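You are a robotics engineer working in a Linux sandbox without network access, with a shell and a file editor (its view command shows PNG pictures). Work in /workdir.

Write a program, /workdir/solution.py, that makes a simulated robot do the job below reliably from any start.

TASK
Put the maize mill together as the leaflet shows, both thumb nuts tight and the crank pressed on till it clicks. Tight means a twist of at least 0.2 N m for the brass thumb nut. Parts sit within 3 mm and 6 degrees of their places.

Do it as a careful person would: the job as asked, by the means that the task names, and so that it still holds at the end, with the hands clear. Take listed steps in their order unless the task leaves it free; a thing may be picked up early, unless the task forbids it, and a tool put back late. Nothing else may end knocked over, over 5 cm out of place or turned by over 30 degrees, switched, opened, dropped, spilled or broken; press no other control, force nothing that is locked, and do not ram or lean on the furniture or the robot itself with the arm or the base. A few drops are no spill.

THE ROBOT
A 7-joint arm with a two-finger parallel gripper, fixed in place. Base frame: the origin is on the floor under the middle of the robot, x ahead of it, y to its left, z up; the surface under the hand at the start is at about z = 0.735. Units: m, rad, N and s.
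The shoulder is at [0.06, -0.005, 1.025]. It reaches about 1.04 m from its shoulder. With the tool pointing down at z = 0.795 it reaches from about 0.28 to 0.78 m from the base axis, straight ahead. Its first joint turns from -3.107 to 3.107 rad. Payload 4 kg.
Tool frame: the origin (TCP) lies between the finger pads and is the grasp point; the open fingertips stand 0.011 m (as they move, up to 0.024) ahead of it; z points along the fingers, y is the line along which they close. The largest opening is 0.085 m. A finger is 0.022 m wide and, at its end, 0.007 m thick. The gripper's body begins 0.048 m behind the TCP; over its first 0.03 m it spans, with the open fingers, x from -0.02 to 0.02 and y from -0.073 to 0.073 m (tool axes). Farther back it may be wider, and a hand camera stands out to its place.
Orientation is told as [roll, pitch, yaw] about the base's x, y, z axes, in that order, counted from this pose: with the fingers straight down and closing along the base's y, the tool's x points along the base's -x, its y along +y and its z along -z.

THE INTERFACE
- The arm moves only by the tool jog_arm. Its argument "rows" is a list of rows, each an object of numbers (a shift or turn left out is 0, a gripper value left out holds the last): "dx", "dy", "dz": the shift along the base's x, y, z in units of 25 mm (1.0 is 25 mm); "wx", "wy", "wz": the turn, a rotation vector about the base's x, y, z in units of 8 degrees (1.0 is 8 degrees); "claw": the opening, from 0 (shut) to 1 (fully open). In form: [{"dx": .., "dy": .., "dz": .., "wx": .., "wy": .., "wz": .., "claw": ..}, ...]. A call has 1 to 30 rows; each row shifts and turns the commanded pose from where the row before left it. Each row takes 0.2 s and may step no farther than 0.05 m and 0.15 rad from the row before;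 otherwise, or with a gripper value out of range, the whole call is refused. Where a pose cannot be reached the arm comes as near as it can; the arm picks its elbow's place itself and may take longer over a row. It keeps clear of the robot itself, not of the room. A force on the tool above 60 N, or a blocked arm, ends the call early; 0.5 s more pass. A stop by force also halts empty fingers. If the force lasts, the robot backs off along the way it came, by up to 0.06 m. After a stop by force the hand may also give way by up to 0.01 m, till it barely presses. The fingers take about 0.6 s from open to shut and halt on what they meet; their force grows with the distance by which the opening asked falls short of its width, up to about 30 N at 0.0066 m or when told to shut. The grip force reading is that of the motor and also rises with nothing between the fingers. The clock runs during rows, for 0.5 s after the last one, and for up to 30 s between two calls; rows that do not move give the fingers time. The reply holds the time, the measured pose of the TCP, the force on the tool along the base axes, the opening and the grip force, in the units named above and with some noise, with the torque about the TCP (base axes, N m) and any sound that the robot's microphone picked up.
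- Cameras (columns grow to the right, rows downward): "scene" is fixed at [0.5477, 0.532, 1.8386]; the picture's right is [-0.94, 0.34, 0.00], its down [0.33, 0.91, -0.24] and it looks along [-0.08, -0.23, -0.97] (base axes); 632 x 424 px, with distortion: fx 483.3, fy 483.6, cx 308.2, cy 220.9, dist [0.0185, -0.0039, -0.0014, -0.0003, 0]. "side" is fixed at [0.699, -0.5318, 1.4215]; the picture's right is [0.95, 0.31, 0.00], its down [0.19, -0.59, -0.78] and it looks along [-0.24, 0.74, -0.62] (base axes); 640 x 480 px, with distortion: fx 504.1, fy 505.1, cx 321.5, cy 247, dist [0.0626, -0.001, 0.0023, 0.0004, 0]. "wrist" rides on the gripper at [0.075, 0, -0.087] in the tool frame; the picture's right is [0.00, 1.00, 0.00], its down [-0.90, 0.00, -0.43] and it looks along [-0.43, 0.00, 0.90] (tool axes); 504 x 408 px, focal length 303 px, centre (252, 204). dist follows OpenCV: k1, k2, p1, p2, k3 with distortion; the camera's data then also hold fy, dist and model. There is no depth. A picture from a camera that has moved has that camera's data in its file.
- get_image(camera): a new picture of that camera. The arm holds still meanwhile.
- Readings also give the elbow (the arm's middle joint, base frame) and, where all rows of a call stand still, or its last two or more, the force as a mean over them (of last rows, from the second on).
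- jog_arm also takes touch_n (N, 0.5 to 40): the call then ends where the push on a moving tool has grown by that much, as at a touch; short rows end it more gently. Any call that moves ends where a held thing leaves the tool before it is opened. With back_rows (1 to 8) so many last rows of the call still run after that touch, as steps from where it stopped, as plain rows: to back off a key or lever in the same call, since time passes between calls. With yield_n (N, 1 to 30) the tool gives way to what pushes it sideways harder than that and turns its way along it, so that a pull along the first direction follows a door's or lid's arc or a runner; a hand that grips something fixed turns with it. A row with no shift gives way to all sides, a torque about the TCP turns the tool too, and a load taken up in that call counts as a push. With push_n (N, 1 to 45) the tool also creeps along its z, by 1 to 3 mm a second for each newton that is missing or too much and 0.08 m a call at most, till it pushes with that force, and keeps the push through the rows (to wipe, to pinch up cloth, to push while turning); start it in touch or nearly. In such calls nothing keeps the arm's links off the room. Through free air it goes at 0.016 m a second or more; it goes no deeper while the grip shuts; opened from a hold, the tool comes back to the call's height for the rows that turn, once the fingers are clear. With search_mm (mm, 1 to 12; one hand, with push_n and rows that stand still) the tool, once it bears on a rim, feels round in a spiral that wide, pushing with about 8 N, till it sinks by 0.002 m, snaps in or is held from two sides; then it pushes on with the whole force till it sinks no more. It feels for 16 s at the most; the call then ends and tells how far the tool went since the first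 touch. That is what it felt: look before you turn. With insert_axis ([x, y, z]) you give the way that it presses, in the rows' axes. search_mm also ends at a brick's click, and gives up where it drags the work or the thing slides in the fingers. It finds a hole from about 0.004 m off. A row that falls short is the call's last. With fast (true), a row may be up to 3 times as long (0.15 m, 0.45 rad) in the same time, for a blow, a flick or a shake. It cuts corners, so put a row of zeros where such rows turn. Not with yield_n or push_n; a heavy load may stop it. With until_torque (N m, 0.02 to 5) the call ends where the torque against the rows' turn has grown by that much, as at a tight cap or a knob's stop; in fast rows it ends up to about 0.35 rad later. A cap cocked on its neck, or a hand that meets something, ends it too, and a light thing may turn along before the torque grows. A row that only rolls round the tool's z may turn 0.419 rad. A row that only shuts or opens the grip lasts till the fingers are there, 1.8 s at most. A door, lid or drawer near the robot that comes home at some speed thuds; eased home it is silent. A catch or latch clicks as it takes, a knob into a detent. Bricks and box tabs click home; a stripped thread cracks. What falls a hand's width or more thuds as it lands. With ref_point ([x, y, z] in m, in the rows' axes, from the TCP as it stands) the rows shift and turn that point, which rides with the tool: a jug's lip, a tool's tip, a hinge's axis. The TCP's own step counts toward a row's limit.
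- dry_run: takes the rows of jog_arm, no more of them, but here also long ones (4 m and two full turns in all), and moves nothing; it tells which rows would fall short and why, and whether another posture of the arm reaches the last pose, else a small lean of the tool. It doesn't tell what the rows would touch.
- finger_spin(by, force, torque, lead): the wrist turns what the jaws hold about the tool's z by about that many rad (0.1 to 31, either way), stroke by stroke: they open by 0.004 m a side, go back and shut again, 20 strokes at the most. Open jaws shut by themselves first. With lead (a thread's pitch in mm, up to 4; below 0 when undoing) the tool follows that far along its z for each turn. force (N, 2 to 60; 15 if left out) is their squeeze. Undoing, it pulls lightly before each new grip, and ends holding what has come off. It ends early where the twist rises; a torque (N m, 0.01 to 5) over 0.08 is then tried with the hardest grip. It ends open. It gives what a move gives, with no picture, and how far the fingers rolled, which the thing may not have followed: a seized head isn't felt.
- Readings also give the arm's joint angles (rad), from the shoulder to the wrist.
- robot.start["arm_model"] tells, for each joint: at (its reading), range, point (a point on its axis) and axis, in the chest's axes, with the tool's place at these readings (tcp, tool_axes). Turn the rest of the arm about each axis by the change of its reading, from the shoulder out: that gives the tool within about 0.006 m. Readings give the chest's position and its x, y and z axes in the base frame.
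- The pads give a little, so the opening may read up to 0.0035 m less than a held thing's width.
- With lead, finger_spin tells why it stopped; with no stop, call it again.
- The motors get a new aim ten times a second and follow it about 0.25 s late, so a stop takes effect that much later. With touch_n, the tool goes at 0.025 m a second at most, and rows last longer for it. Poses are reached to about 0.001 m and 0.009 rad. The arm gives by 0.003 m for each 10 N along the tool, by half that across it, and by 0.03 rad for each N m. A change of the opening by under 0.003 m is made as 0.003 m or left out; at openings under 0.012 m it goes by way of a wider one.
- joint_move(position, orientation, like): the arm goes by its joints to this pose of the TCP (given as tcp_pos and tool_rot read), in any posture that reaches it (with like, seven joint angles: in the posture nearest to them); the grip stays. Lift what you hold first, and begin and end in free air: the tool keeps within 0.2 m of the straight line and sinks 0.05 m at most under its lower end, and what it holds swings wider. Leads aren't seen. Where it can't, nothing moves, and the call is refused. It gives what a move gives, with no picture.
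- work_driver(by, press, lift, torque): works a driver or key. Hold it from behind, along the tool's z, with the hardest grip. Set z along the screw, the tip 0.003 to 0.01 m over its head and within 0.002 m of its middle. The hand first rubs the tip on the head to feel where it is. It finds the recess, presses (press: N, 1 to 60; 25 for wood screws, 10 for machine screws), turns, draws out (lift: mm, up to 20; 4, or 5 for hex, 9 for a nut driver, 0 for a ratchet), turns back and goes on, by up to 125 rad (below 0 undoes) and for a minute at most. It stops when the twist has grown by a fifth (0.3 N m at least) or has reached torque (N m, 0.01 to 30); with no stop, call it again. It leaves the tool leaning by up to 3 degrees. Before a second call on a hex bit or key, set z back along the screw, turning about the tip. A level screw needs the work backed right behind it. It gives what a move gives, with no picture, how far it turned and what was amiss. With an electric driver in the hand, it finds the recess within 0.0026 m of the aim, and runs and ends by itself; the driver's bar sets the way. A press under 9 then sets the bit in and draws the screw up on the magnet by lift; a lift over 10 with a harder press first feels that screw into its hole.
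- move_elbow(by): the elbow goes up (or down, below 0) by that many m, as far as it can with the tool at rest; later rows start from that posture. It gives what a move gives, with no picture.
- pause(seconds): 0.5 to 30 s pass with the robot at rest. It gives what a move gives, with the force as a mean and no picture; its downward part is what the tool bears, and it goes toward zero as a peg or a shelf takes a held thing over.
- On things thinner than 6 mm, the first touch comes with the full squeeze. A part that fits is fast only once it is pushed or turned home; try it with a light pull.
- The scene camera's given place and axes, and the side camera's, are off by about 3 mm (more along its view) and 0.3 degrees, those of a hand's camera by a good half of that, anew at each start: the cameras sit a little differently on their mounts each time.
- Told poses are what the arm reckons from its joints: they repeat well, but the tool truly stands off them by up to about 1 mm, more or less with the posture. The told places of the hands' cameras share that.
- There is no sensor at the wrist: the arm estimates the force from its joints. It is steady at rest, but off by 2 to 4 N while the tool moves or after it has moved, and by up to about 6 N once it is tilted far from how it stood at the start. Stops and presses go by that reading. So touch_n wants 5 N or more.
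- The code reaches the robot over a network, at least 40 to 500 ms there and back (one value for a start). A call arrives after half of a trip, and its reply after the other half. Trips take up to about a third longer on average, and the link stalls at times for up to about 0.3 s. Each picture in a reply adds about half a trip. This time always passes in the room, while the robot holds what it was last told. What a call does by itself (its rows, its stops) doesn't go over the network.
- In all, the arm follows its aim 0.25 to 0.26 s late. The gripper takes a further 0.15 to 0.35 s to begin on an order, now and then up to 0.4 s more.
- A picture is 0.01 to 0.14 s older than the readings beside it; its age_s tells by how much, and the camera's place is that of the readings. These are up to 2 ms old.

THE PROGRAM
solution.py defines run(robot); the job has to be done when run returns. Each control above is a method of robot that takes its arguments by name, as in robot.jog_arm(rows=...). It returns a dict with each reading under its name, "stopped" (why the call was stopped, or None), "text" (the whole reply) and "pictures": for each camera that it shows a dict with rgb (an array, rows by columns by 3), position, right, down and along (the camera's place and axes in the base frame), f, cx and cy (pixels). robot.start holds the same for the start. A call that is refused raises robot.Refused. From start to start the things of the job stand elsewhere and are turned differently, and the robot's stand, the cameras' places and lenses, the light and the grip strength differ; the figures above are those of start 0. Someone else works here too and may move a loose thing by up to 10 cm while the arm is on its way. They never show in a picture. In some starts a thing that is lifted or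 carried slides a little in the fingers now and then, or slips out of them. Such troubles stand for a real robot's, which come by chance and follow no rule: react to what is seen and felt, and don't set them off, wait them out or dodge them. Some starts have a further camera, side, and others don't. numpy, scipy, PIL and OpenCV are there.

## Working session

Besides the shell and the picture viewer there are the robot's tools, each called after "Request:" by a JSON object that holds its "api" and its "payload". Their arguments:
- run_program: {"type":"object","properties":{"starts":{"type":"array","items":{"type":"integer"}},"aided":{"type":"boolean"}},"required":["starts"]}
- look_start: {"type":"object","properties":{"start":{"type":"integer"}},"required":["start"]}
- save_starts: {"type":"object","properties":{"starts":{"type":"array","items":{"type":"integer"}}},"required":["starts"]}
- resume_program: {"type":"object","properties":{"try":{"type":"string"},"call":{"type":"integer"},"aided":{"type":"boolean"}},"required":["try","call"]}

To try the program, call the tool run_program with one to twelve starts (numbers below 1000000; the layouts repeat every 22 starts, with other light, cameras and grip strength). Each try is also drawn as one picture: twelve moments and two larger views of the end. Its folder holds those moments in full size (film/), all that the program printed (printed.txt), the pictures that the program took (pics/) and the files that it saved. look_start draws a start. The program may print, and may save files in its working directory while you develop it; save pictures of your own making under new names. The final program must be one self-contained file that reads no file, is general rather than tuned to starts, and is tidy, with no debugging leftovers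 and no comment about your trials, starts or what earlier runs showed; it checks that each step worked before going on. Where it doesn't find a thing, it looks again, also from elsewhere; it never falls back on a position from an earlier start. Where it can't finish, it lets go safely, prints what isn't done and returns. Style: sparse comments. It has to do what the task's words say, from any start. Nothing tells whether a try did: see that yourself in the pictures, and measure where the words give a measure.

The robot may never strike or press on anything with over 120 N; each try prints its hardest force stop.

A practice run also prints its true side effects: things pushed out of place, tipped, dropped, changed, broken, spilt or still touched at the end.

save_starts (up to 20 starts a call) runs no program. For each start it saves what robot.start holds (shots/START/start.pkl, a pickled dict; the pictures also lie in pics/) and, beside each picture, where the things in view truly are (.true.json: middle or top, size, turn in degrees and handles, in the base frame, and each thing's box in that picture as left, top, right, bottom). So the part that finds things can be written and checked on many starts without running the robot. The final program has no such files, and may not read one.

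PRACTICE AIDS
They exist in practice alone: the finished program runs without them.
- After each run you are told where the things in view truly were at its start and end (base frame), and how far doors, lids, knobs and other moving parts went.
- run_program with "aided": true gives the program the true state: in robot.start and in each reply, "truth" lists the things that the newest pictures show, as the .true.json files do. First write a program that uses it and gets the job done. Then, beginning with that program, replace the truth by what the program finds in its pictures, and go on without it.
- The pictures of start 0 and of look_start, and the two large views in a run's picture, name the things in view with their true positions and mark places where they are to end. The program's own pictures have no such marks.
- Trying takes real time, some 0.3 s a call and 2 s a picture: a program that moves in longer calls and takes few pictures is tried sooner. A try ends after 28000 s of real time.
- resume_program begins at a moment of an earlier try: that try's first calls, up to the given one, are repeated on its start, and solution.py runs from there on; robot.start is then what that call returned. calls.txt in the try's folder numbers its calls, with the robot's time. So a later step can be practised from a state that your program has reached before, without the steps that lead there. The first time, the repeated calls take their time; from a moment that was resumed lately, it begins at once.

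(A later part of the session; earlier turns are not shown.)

View /workdir/v/a.png

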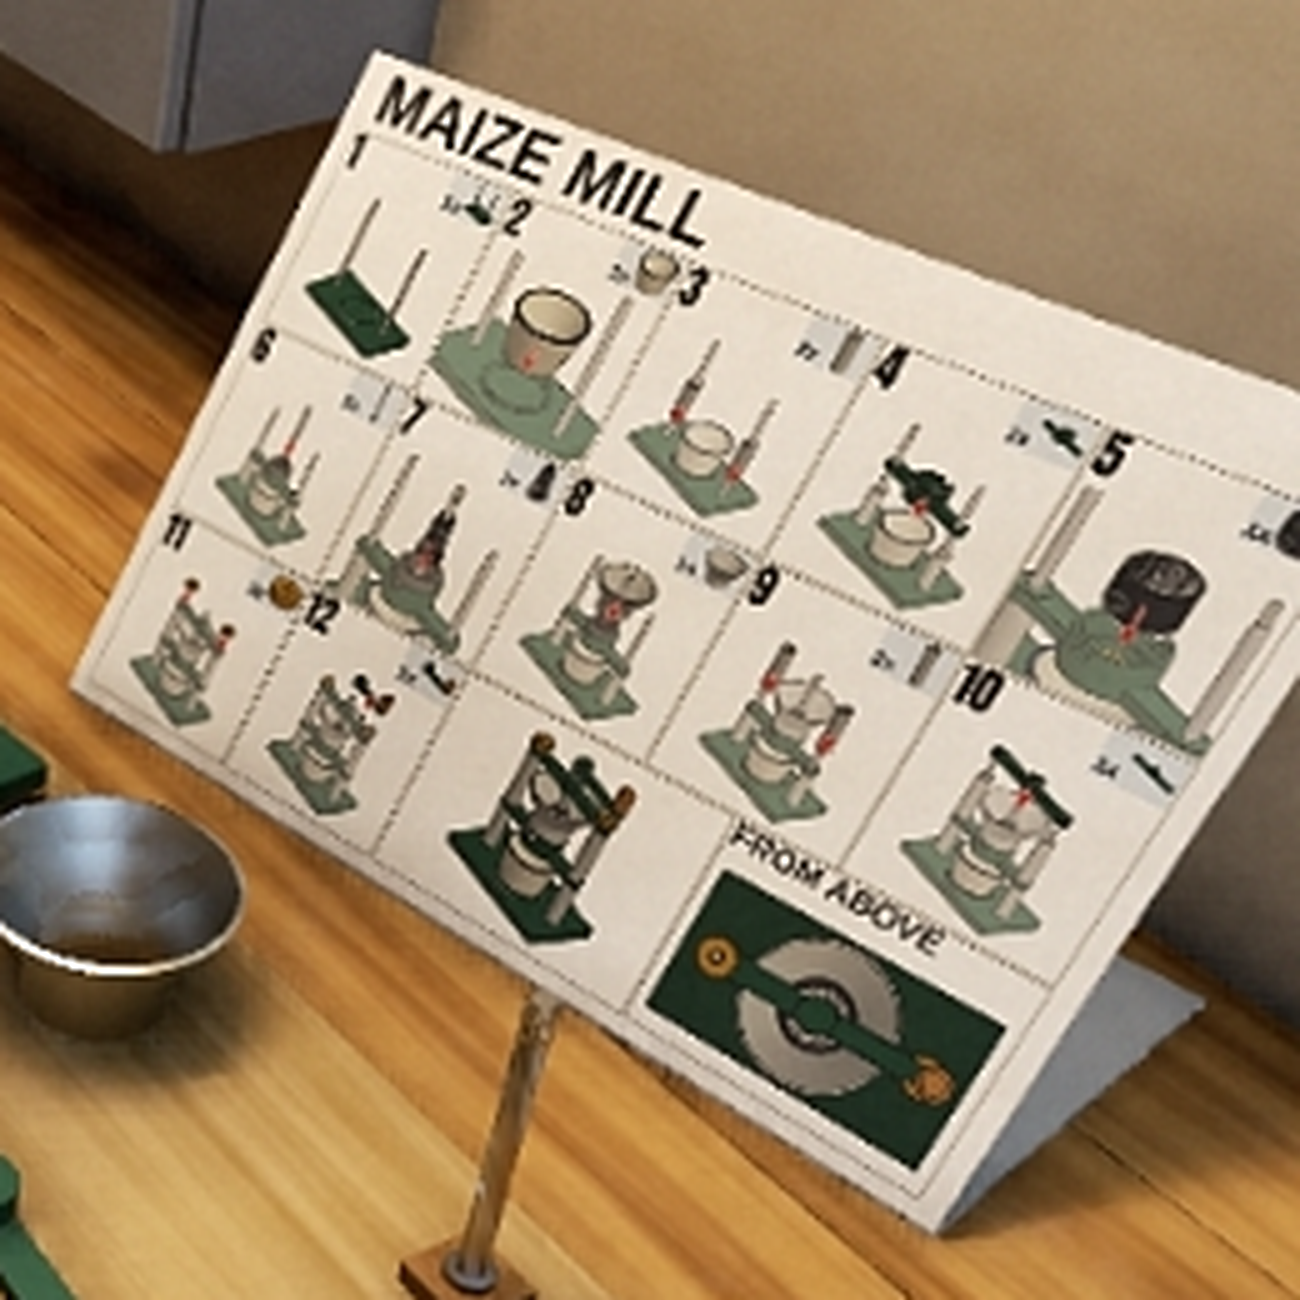

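View /workdir/v/b.png

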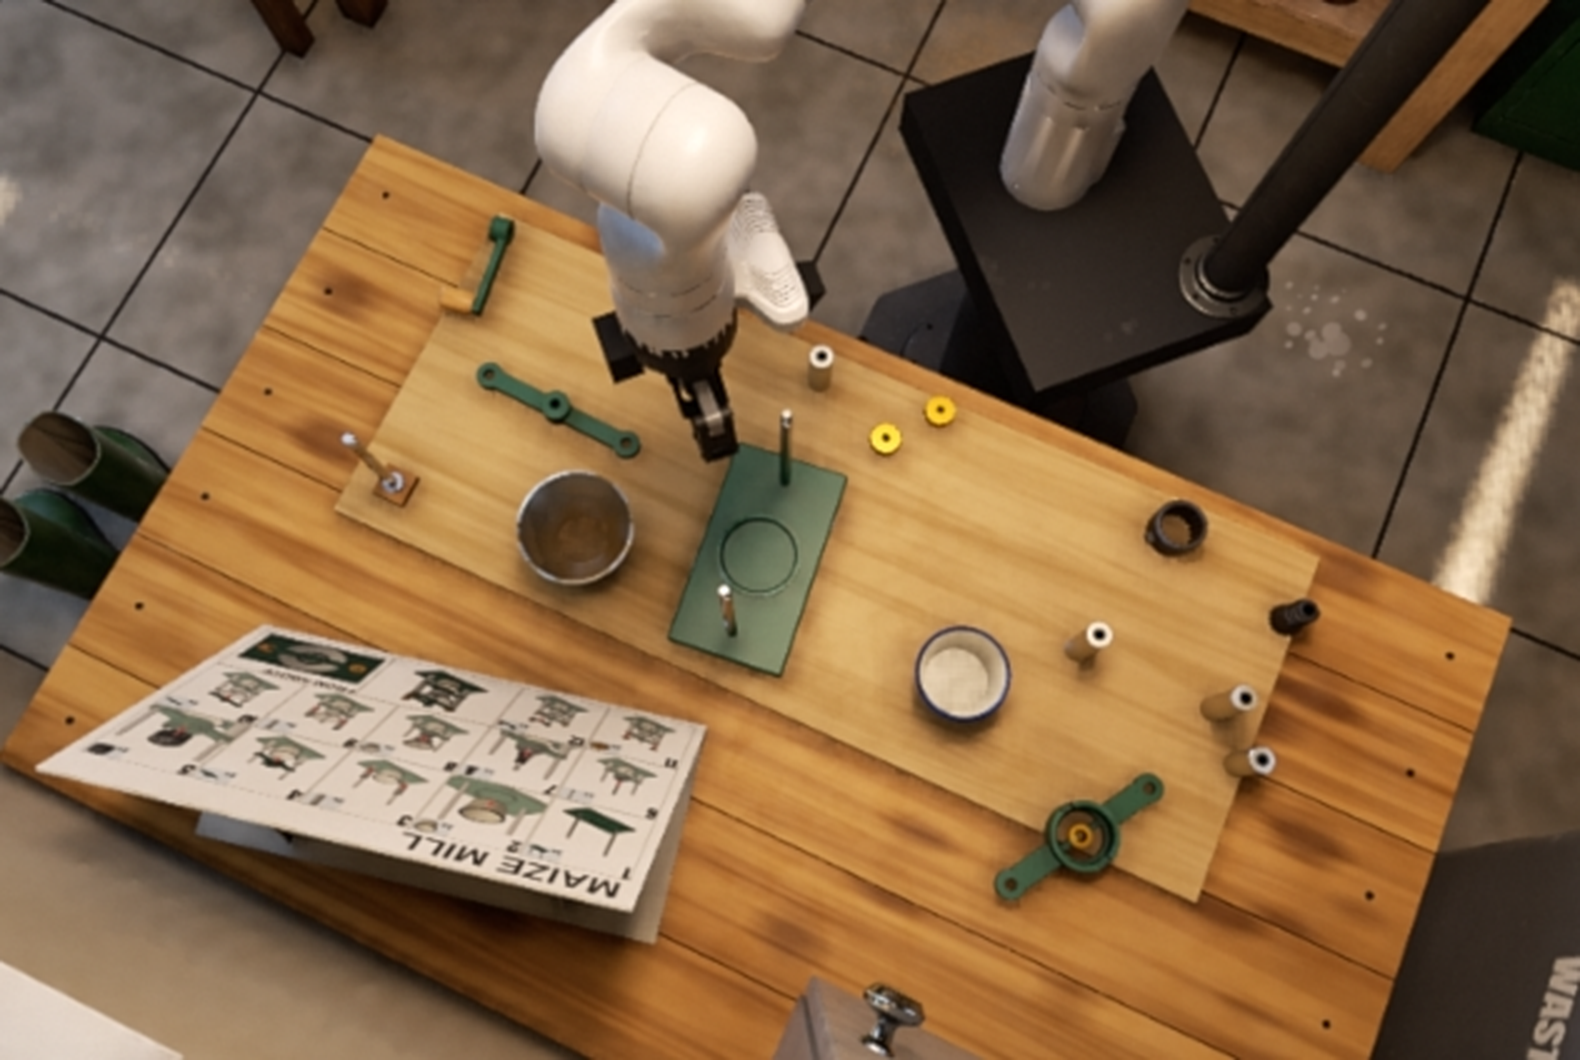

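```bash
cd /workdir; cat > summ.py <<'E'
import json,pickle,glob
def things(s):
    out={}
    for c in ('scene','side','wrist'):
        try: t=json.load(open(f'shots/{s}/pics/000_{c}.true.json'))['things']
        except: continue
        for x in t: out[(x['name'],tuple(x['centre']))]=x
    return list(out.values())
if __name__=='__main__':
  for s in range(40):
    d=pickle.load(open(f'shots/{s}/start.pkl','rb'))
    t=things(s)
    b=[x for x in t if 'board' in x['name']]; f=[x for x in t if 'foot' in x['name']][0]
    b=b[0] if b else dict(centre=None,yaw=None,size=None,foot_top_z=None)
    print(s,len(d['pictures']),d['tcp_pos'],'board',b['centre'],b['yaw'],b['size'],b['foot_top_z'],'foot',f['centre'],f['yaw'],len(t),d['chest position'][2], d['pictures']['scene']['position'],d['pictures']['scene']['f'],d['pictures']['scene']['rgb'].shape, d['pictures']['wrist']['rgb'].shape,d['pictures']['wrist']['f'])
  names=sorted(set(x['name'] for s in range(22) for x in things(s)))
  for n in names:
    print(n)
    for s in range(22):
        for x in things(s):
            if x['name']==n and ('crank' in n or x['tilt'] or s<1 or 'spindle' in n): print('   ',s,x['centre'],x['size'],x['yaw'],x['tilt'],x['foot_top_z'])
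    print('  sizes',set(tuple(x['size']) for s in range(22) for x in things(s) if x['name']==n))
E
python3 summ.py
```

```text
0 3 [0.4918, 0.2037, 1.0144] board [0.406, 0.279, 0.745] -45.0 [0.86, 0.34, 0.019] [0.735, 0.754] foot [0.471, 0.282, 0.843] -129.0 16 1.0249 [0.5477 0.532  1.8386] 483.3 (424, 632, 3) (408, 504, 3) 303.2
1 3 [0.5114, -0.1841, 1.0239] board [0.538, 0.12, 0.745] -90.0 [0.86, 0.34, 0.019] [0.735, 0.754] foot [0.512, 0.136, 0.843] -177.0 16 1.0247 [0.5547 0.0592 1.9208] 365.5 (424, 632, 3) (408, 504, 3) 303.2
2 3 [0.0073, 0.3765, 1.0813] board None None None None foot [0.322, 0.409, 0.843] -57.0 15 1.0248 [0.1759 0.3584 1.9124] 542.3 (424, 632, 3) (408, 504, 3) 303.2
3 3 [0.4545, 0.0681, 1.0688] board [0.598, 0.055, 0.745] -91.0 [0.86, 0.34, 0.019] [0.735, 0.754] foot [0.58, 0.084, 0.843] -140.0 16 1.0247 [ 0.3765 -0.045   1.8683] 448.1 (424, 632, 3) (408, 504, 3) 303.2
4 3 [0.4143, 0.2719, 1.0683] board [0.402, 0.43, 0.745] -45.0 [0.86, 0.34, 0.019] [0.735, 0.754] foot [0.475, 0.421, 0.843] -135.0 16 1.0248 [0.4344 0.3632 1.8637] 426.6 (424, 632, 3) (408, 504, 3) 303.2
5 3 [0.5029, -0.2069, 1.0421] board [0.542, -0.032, 0.745] -91.0 [0.86, 0.34, 0.019] [0.735, 0.754] foot [0.535, -0.013, 0.843] 90.0 16 1.025 [0.5408 0.0585 1.886 ] 369.1 (424, 632, 3) (408, 504, 3) 303.2
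6 3 [0.4903, -0.2344, 1.0413] board [0.538, 0.02, 0.745] -90.0 [0.86, 0.34, 0.019] [0.735, 0.754] foot [0.469, 0.021, 0.843] -128.0 16 1.0248 [0.2253 0.2172 1.8256] 369.3 (424, 632, 3) (408, 504, 3) 303.2
7 3 [0.0447, 0.4578, 1.0202] board [0.382, 0.37, 0.745] -45.0 [0.86, 0.34, 0.019] [0.735, 0.754] foot [0.396, 0.384, 0.843] -45.0 16 1.025 [0.3202 0.118  1.8783] 516.1 (424, 632, 3) (408, 504, 3) 303.2
8 3 [0.4712, 0.159, 1.0442] board [0.428, 0.404, 0.745] -45.0 [0.86, 0.34, 0.019] [0.735, 0.754] foot [0.442, 0.418, 0.843] -45.0 16 1.0249 [0.0313 0.2865 1.8464] 471.8 (424, 632, 3) (408, 504, 3) 303.2
9 3 [0.4448, 0.3127, 1.0395] board [0.447, 0.403, 0.745] -45.0 [0.86, 0.34, 0.019] [0.735, 0.754] foot [0.412, 0.433, 0.843] -42.0 16 1.0248 [0.4727 0.4821 1.899 ] 455.7 (424, 632, 3) (408, 504, 3) 303.2
10 3 [-0.0053, 0.4691, 1.022] board None None None None foot [0.451, 0.409, 0.843] -45.0 15 1.0249 [0.1337 0.1705 1.7787] 513.0 (424, 632, 3) (408, 504, 3) 303.2
11 3 [0.477, 0.0731, 1.0653] board None None None None foot [0.447, 0.477, 0.843] -44.0 15 1.0249 [0.2863 0.2678 1.8382] 580.0 (424, 632, 3) (408, 504, 3) 303.2
12 3 [0.0029, -0.3763, 1.0998] board None None None None foot [0.337, -0.308, 0.843] 149.0 15 1.0248 [0.2017 0.0818 1.8418] 412.8 (424, 632, 3) (408, 504, 3) 303.2
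13 3 [0.3659, 0.2785, 1.0057] board [0.38, 0.383, 0.745] -44.0 [0.86, 0.34, 0.019] [0.735, 0.754] foot [0.319, 0.429, 0.843] -113.0 16 1.0249 [0.2478 0.0965 1.866 ] 551.8 (424, 632, 3) (408, 504, 3) 303.2
14 3 [0.0147, -0.3758, 1.0661] board None None None None foot [0.337, -0.507, 0.843] -93.0 15 1.0248 [ 0.4094 -0.2994  1.8723] 444.0 (424, 632, 3) (408, 504, 3) 303.2
15 3 [0.0942, 0.4499, 1.0592] board [0.366, 0.324, 0.745] -45.0 [0.86, 0.34, 0.019] [0.735, 0.754] foot [0.397, 0.344, 0.843] 135.0 16 1.0249 [0.4147 0.2811 1.8979] 358.3 (424, 632, 3) (408, 504, 3) 303.2
16 3 [0.3824, -0.2548, 1.013] board [0.534, 0.016, 0.745] -91.0 [0.86, 0.34, 0.019] [0.735, 0.754] foot [0.567, -0.006, 0.843] -47.0 16 1.0249 [0.3177 0.3963 1.8429] 409.8 (424, 632, 3) (408, 504, 3) 303.2
17 3 [0.4225, -0.1795, 1.0898] board None None None None foot [0.574, 0.11, 0.843] 4.0 15 1.025 [0.2298 0.1896 1.827 ] 449.2 (424, 632, 3) (408, 504, 3) 303.2
18 3 [0.3498, -0.298, 1.0936] board None None None None foot [0.618, 0.018, 0.843] -158.0 15 1.0248 [0.2326 0.0469 1.8572] 538.4 (424, 632, 3) (408, 504, 3) 303.2
19 3 [0.4808, 0.2529, 1.0259] board [0.472, 0.359, 0.745] -45.0 [0.86, 0.34, 0.019] [0.735, 0.754] foot [0.394, 0.364, 0.843] -126.0 16 1.0249 [0.4639 0.4246 1.8831] 383.3 (424, 632, 3) (408, 504, 3) 303.2
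20 3 [0.4358, 0.1469, 1.0898] board None None None None foot [0.31, 0.479, 0.843] -45.0 15 1.0246 [0.0448 0.1232 1.8431] 580.0 (424, 632, 3) (408, 504, 3) 303.2
21 3 [0.3379, 0.3116, 1.0266] board [0.366, 0.395, 0.745] -45.0 [0.86, 0.34, 0.019] [0.735, 0.754] foot [0.351, 0.444, 0.843] -142.0 16 1.0247 [0.1313 0.2283 1.9118] 512.5 (424, 632, 3) (408, 504, 3) 303.2
22 3 [0.428, 0.1623, 1.0821] board [0.406, 0.279, 0.745] -45.0 [0.86, 0.34, 0.019] [0.735, 0.754] foot [0.471, 0.282, 0.843] -129.0 16 1.0248 [0.3065 0.5665 1.841 ] 414.2 (424, 632, 3) (408, 504, 3) 303.2
23 3 [0.324, 0.3273, 1.0692] board [0.538, 0.12, 0.745] -90.0 [0.86, 0.34, 0.019] [0.735, 0.754] foot [0.512, 0.136, 0.843] -177.0 16 1.0247 [ 0.2712 -0.1558  1.8644] 481.2 (424, 632, 3) (408, 504, 3) 303.2
24 3 [0.446, 0.0956, 1.0998] board None None None None foot [0.322, 0.409, 0.843] -57.0 15 1.0248 [0.0892 0.2296 1.8849] 495.8 (424, 632, 3) (408, 504, 3) 303.2
25 3 [0.3555, -0.2915, 1.0536] board None None None None foot [0.58, 0.084, 0.843] -140.0 15 1.0248 [ 0.2746 -0.041   1.846 ] 528.9 (424, 632, 3) (408, 504, 3) 303.2
26 3 [0.4201, 0.1874, 1.1022] board [0.402, 0.43, 0.745] -45.0 [0.86, 0.34, 0.019] [0.735, 0.754] foot [0.475, 0.422, 0.843] -135.0 16 1.0247 [0.0969 0.4481 1.8389] 362.9 (424, 632, 3) (408, 504, 3) 303.2
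27 3 [0.4573, 0.3309, 1.0356] board None None None None foot [0.535, -0.014, 0.843] 90.0 15 1.0248 [ 0.2415 -0.1299  1.8488] 580.0 (424, 632, 3) (408, 504, 3) 303.2
28 3 [0.3907, -0.2426, 1.1032] board None None None None foot [0.469, 0.021, 0.843] -128.0 15 1.0247 [0.2713 0.0809 1.8535] 413.9 (424, 632, 3) (408, 504, 3) 303.2
29 3 [0.1483, 0.4419, 1.0414] board [0.382, 0.37, 0.745] -45.0 [0.86, 0.34, 0.019] [0.735, 0.754] foot [0.396, 0.384, 0.843] -45.0 16 1.0248 [ 0.3446 -0.0096  1.8418] 539.0 (424, 632, 3) (408, 504, 3) 303.2
30 3 [0.1785, 0.4238, 1.0301] board [0.428, 0.404, 0.745] -45.0 [0.86, 0.34, 0.019] [0.735, 0.754] foot [0.442, 0.418, 0.843] -45.0 16 1.0248 [0.4139 0.5036 1.9069] 422.7 (424, 632, 3) (408, 504, 3) 303.2
31 3 [0.436, 0.146, 1.0388] board [0.447, 0.403, 0.745] -45.0 [0.86, 0.34, 0.019] [0.735, 0.754] foot [0.412, 0.433, 0.843] -42.0 16 1.0248 [0.3699 0.149  1.8822] 512.1 (424, 632, 3) (408, 504, 3) 303.2
32 3 [-0.0006, 0.3761, 1.0621] board None None None None foot [0.451, 0.409, 0.843] -45.0 15 1.0249 [0.2283 0.1263 1.7927] 557.5 (424, 632, 3) (408, 504, 3) 303.2
33 3 [0.3767, 0.2635, 1.0063] board [0.433, 0.463, 0.745] -44.0 [0.86, 0.34, 0.019] [0.735, 0.754] foot [0.447, 0.477, 0.843] -44.0 16 1.0249 [0.3556 0.2196 1.8344] 527.9 (424, 632, 3) (408, 504, 3) 303.2
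34 3 [0.2627, -0.3308, 1.0436] board [0.359, -0.331, 0.745] -135.0 [0.86, 0.34, 0.019] [0.735, 0.754] foot [0.337, -0.308, 0.843] 149.0 16 1.0248 [ 0.2188 -0.1443  1.9087] 450.3 (424, 632, 3) (408, 504, 3) 303.2
35 3 [0.0798, 0.4528, 0.9971] board [0.38, 0.383, 0.745] -44.0 [0.86, 0.34, 0.019] [0.735, 0.754] foot [0.319, 0.429, 0.843] -113.0 16 1.0247 [0.2493 0.1133 1.8703] 580.0 (424, 632, 3) (408, 504, 3) 303.2
36 3 [0.3814, -0.3003, 1.0283] board [0.32, -0.488, 0.745] -180.0 [0.86, 0.34, 0.019] [0.735, 0.754] foot [0.337, -0.507, 0.843] -93.0 16 1.025 [ 0.3633 -0.2045  1.8579] 436.5 (424, 632, 3) (408, 504, 3) 303.2
37 3 [0.2983, 0.3502, 0.9963] board [0.366, 0.324, 0.745] -45.0 [0.86, 0.34, 0.019] [0.735, 0.754] foot [0.397, 0.344, 0.843] 135.0 16 1.0247 [0.2447 0.1467 1.8907] 555.9 (424, 632, 3) (408, 504, 3) 303.2
38 3 [0.4302, 0.1625, 1.0961] board [0.534, 0.016, 0.745] -91.0 [0.86, 0.34, 0.019] [0.735, 0.754] foot [0.567, -0.006, 0.843] -47.0 16 1.0248 [0.6849 0.0076 1.8884] 540.5 (424, 632, 3) (408, 504, 3) 303.2
39 3 [0.2999, 0.3486, 1.0779] board None None None None foot [0.574, 0.11, 0.843] 4.0 15 1.0247 [ 0.2809 -0.0385  1.847 ] 539.9 (424, 632, 3) (408, 504, 3) 303.2
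brass thumb nut
    0 [0.319, 0.215, 0.751] [0.027, 0.027, 0.014] 139.0 0 [0.744, 0.758]
    0 [0.261, 0.207, 0.751] [0.027, 0.027, 0.014] 48.0 0 [0.744, 0.758]
    3 [0.419, -0.134, 0.748] [0.027, 0.027, 0.014] 178.0 50 [0.733, 0.763]
    6 [0.358, -0.139, 0.744] [0.027, 0.027, 0.014] -87.0 21 [0.733, 0.756]
    10 [0.48, 0.095, 0.744] [0.027, 0.027, 0.014] -22.0 19 [0.732, 0.757]
    12 [0.313, -0.12, 0.744] [0.027, 0.027, 0.014] -103.0 19 [0.732, 0.757]
    12 [0.465, -0.475, 0.748] [0.027, 0.027, 0.014] 140.0 52 [0.733, 0.763]
    14 [-0.004, -0.664, 0.748] [0.027, 0.027, 0.014] 148.0 49 [0.729, 0.766]
    21 [0.666, 0.074, 0.747] [0.027, 0.027, 0.014] -89.0 37 [0.73, 0.763]
  sizes {(0.027, 0.027, 0.014)}
enamel meal cup
    0 [0.342, 0.45, 0.769] [0.08, 0.08, 0.051] -60.0 0 [0.744, 0.795]
    13 [0.395, 0.621, 0.768] [0.08, 0.08, 0.051] -145.0 15 [0.731, 0.804]
  sizes {(0.08, 0.08, 0.051)}
grinding cone
    0 [0.037, 0.502, 0.769] [0.028, 0.028, 0.05] -25.0 0 [0.744, 0.794]
  sizes {(0.028, 0.028, 0.05)}
grinding ring
    0 [0.1, 0.39, 0.759] [0.046, 0.059, 0.03] 88.0 0 [0.744, 0.774]
  sizes {(0.046, 0.059, 0.03)}
long mill pillar
    0 [0.228, 0.461, 0.785] [0.02, 0.02, 0.082] -45.0 0 [0.744, 0.826]
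    0 [0.135, 0.553, 0.785] [0.02, 0.02, 0.082] -45.0 0 [0.744, 0.826]
  sizes {(0.02, 0.02, 0.082)}
mill bridge
    0 [0.602, 0.079, 0.755] [0.174, 0.026, 0.022] -48.0 0 [0.744, 0.766]
  sizes {(0.174, 0.026, 0.022)}
mill chamber
    0 [0.292, 0.614, 0.758] [0.174, 0.058, 0.028] -167.0 0 [0.744, 0.772]
    2 [0.269, 0.753, 0.757] [0.174, 0.058, 0.028] 63.0 5 [0.734, 0.779]
    6 [0.723, 0.313, 0.757] [0.174, 0.058, 0.028] 160.0 5 [0.734, 0.779]
    9 [0.356, 0.748, 0.757] [0.174, 0.058, 0.028] -16.0 9 [0.732, 0.781]
    12 [0.729, -0.205, 0.758] [0.174, 0.058, 0.028] 147.0 6 [0.734, 0.781]
    20 [0.199, 0.82, 0.755] [0.174, 0.058, 0.028] -50.0 13 [0.733, 0.778]
  sizes {(0.174, 0.058, 0.028)}
mill crank
    0 [0.63, -0.09, 0.756] [0.106, 0.026, 0.042] 53.0 90 [0.742, 0.77]
    1 [0.548, -0.326, 0.752] [0.106, 0.026, 0.042] -9.0 96 [0.732, 0.772]
    2 [0.27, 0.24, 0.753] [0.106, 0.026, 0.042] -57.0 99 [0.732, 0.774]
    3 [0.483, -0.327, 0.756] [0.106, 0.026, 0.042] 134.0 90 [0.742, 0.77]
    4 [0.535, 0.128, 0.756] [0.106, 0.026, 0.042] -77.0 90 [0.742, 0.77]
    5 [0.348, -0.029, 0.756] [0.106, 0.026, 0.042] 84.0 0 [0.735, 0.777]
    6 [0.575, -0.146, 0.756] [0.106, 0.026, 0.042] 10.0 90 [0.742, 0.77]
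    7 [0.438, 0.101, 0.753] [0.106, 0.026, 0.042] -97.0 98 [0.732, 0.773]
    8 [0.557, 0.128, 0.756] [0.106, 0.026, 0.042] 162.0 90 [0.742, 0.77]
    9 [0.584, 0.264, 0.756] [0.106, 0.026, 0.042] -48.0 90 [0.742, 0.77]
    10 [0.41, 0.198, 0.752] [0.106, 0.026, 0.042] -130.0 92 [0.732, 0.772]
    11 [0.617, 0.106, 0.756] [0.106, 0.026, 0.042] 82.0 90 [0.742, 0.77]
    12 [0.015, -0.559, 0.756] [0.106, 0.026, 0.042] -93.0 90 [0.742, 0.77]
    13 [0.425, 0.083, 0.751] [0.106, 0.026, 0.042] 146.0 72 [0.728, 0.773]
    14 [0.005, -0.429, 0.756] [0.106, 0.026, 0.042] -10.0 90 [0.742, 0.77]
    15 [0.387, 0.194, 0.756] [0.106, 0.026, 0.042] 172.0 90 [0.742, 0.77]
    16 [0.366, -0.29, 0.756] [0.106, 0.026, 0.042] -91.0 90 [0.742, 0.77]
    17 [0.428, -0.328, 0.752] [0.106, 0.026, 0.042] -90.0 97 [0.732, 0.773]
    18 [0.5, -0.264, 0.756] [0.106, 0.026, 0.042] 87.0 90 [0.742, 0.77]
    19 [0.611, 0.055, 0.756] [0.106, 0.026, 0.042] 41.0 90 [0.742, 0.77]
    20 [0.514, 0.11, 0.756] [0.106, 0.026, 0.042] 59.0 90 [0.742, 0.77]
    21 [0.477, 0.057, 0.752] [0.106, 0.026, 0.042] -137.0 91 [0.732, 0.772]
  sizes {(0.106, 0.026, 0.042)}
mill foot
    0 [0.471, 0.282, 0.843] [0.2, 0.11, 0.197] -129.0 0 [0.744, 0.941]
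  sizes {(0.2, 0.11, 0.197)}
mill hopper
    0 [0.619, 0.21, 0.772] [0.1, 0.1, 0.057] -45.0 0 [0.744, 0.801]
  sizes {(0.1, 0.1, 0.057)}
mill parts board
    0 [0.406, 0.279, 0.745] [0.86, 0.34, 0.019] -45.0 0 [0.735, 0.754]
  sizes {(0.86, 0.34, 0.019)}
mill spindle
    0 [0.768, 0.098, 0.813] [0.018, 0.018, 0.138] -45.0 0 [0.744, 0.882]
    1 [0.663, -0.265, 0.813] [0.018, 0.018, 0.138] -90.0 0 [0.744, 0.882]
    2 [0.692, 0.246, 0.813] [0.018, 0.018, 0.138] -45.0 0 [0.744, 0.882]
    3 [0.716, -0.333, 0.813] [0.018, 0.018, 0.138] -91.0 0 [0.744, 0.882]
    4 [0.762, 0.246, 0.813] [0.018, 0.018, 0.138] -45.0 0 [0.744, 0.882]
    5 [0.657, -0.419, 0.813] [0.018, 0.018, 0.138] -91.0 0 [0.744, 0.882]
    6 [0.663, -0.365, 0.813] [0.018, 0.018, 0.138] -90.0 0 [0.744, 0.882]
    7 [0.742, 0.184, 0.813] [0.018, 0.018, 0.138] -45.0 0 [0.744, 0.882]
    8 [0.787, 0.217, 0.813] [0.018, 0.018, 0.138] -45.0 0 [0.744, 0.882]
    9 [0.808, 0.221, 0.813] [0.018, 0.018, 0.138] -45.0 0 [0.744, 0.882]
    10 [0.798, 0.211, 0.813] [0.018, 0.018, 0.138] -45.0 0 [0.744, 0.882]
    11 [0.798, 0.287, 0.813] [0.018, 0.018, 0.138] -44.0 0 [0.744, 0.882]
    12 [0.175, -0.692, 0.813] [0.018, 0.018, 0.138] -135.0 0 [0.744, 0.882]
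    13 [0.743, 0.203, 0.813] [0.018, 0.018, 0.138] -44.0 0 [0.744, 0.882]
    14 [-0.065, -0.613, 0.813] [0.018, 0.018, 0.138] -180.0 0 [0.744, 0.882]
    15 [0.727, 0.14, 0.813] [0.018, 0.018, 0.138] -45.0 0 [0.744, 0.882]
    16 [0.654, -0.37, 0.813] [0.018, 0.018, 0.138] -91.0 0 [0.744, 0.882]
    17 [0.728, -0.314, 0.813] [0.018, 0.018, 0.138] -90.0 0 [0.744, 0.882]
    18 [0.713, -0.315, 0.813] [0.018, 0.018, 0.138] -90.0 0 [0.744, 0.882]
    19 [0.833, 0.176, 0.813] [0.018, 0.018, 0.138] -45.0 0 [0.744, 0.882]
    20 [0.656, 0.282, 0.813] [0.018, 0.018, 0.138] -45.0 0 [0.744, 0.882]
    21 [0.727, 0.211, 0.813] [0.018, 0.018, 0.138] -45.0 0 [0.744, 0.882]
  sizes {(0.018, 0.018, 0.138)}
short mill pillar
    0 [0.356, 0.136, 0.775] [0.02, 0.02, 0.062] -60.0 0 [0.744, 0.806]
    0 [0.136, 0.605, 0.775] [0.02, 0.02, 0.062] -92.0 0 [0.744, 0.806]
    2 [0.078, 0.84, 0.745] [0.02, 0.02, 0.062] -140.0 90 [0.731, 0.76]
    2 [-0.034, 0.723, 0.745] [0.02, 0.02, 0.062] -131.0 90 [0.731, 0.76]
  sizes {(0.02, 0.02, 0.062)}
```

```bash
cd /workdir; python3 -c "
from PIL import Image
for k in range(2):
    W=Image.new('RGB',(632*3,424*4))
    for i in range(12):
        s=k*12+i
        W.paste(Image.open(f'shots/{s}/pics/000_scene.png'),(632*(i%3),424*(i//3)))
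    W.save(f'v/m{k}.png')
"
```

```text
(no output)
```

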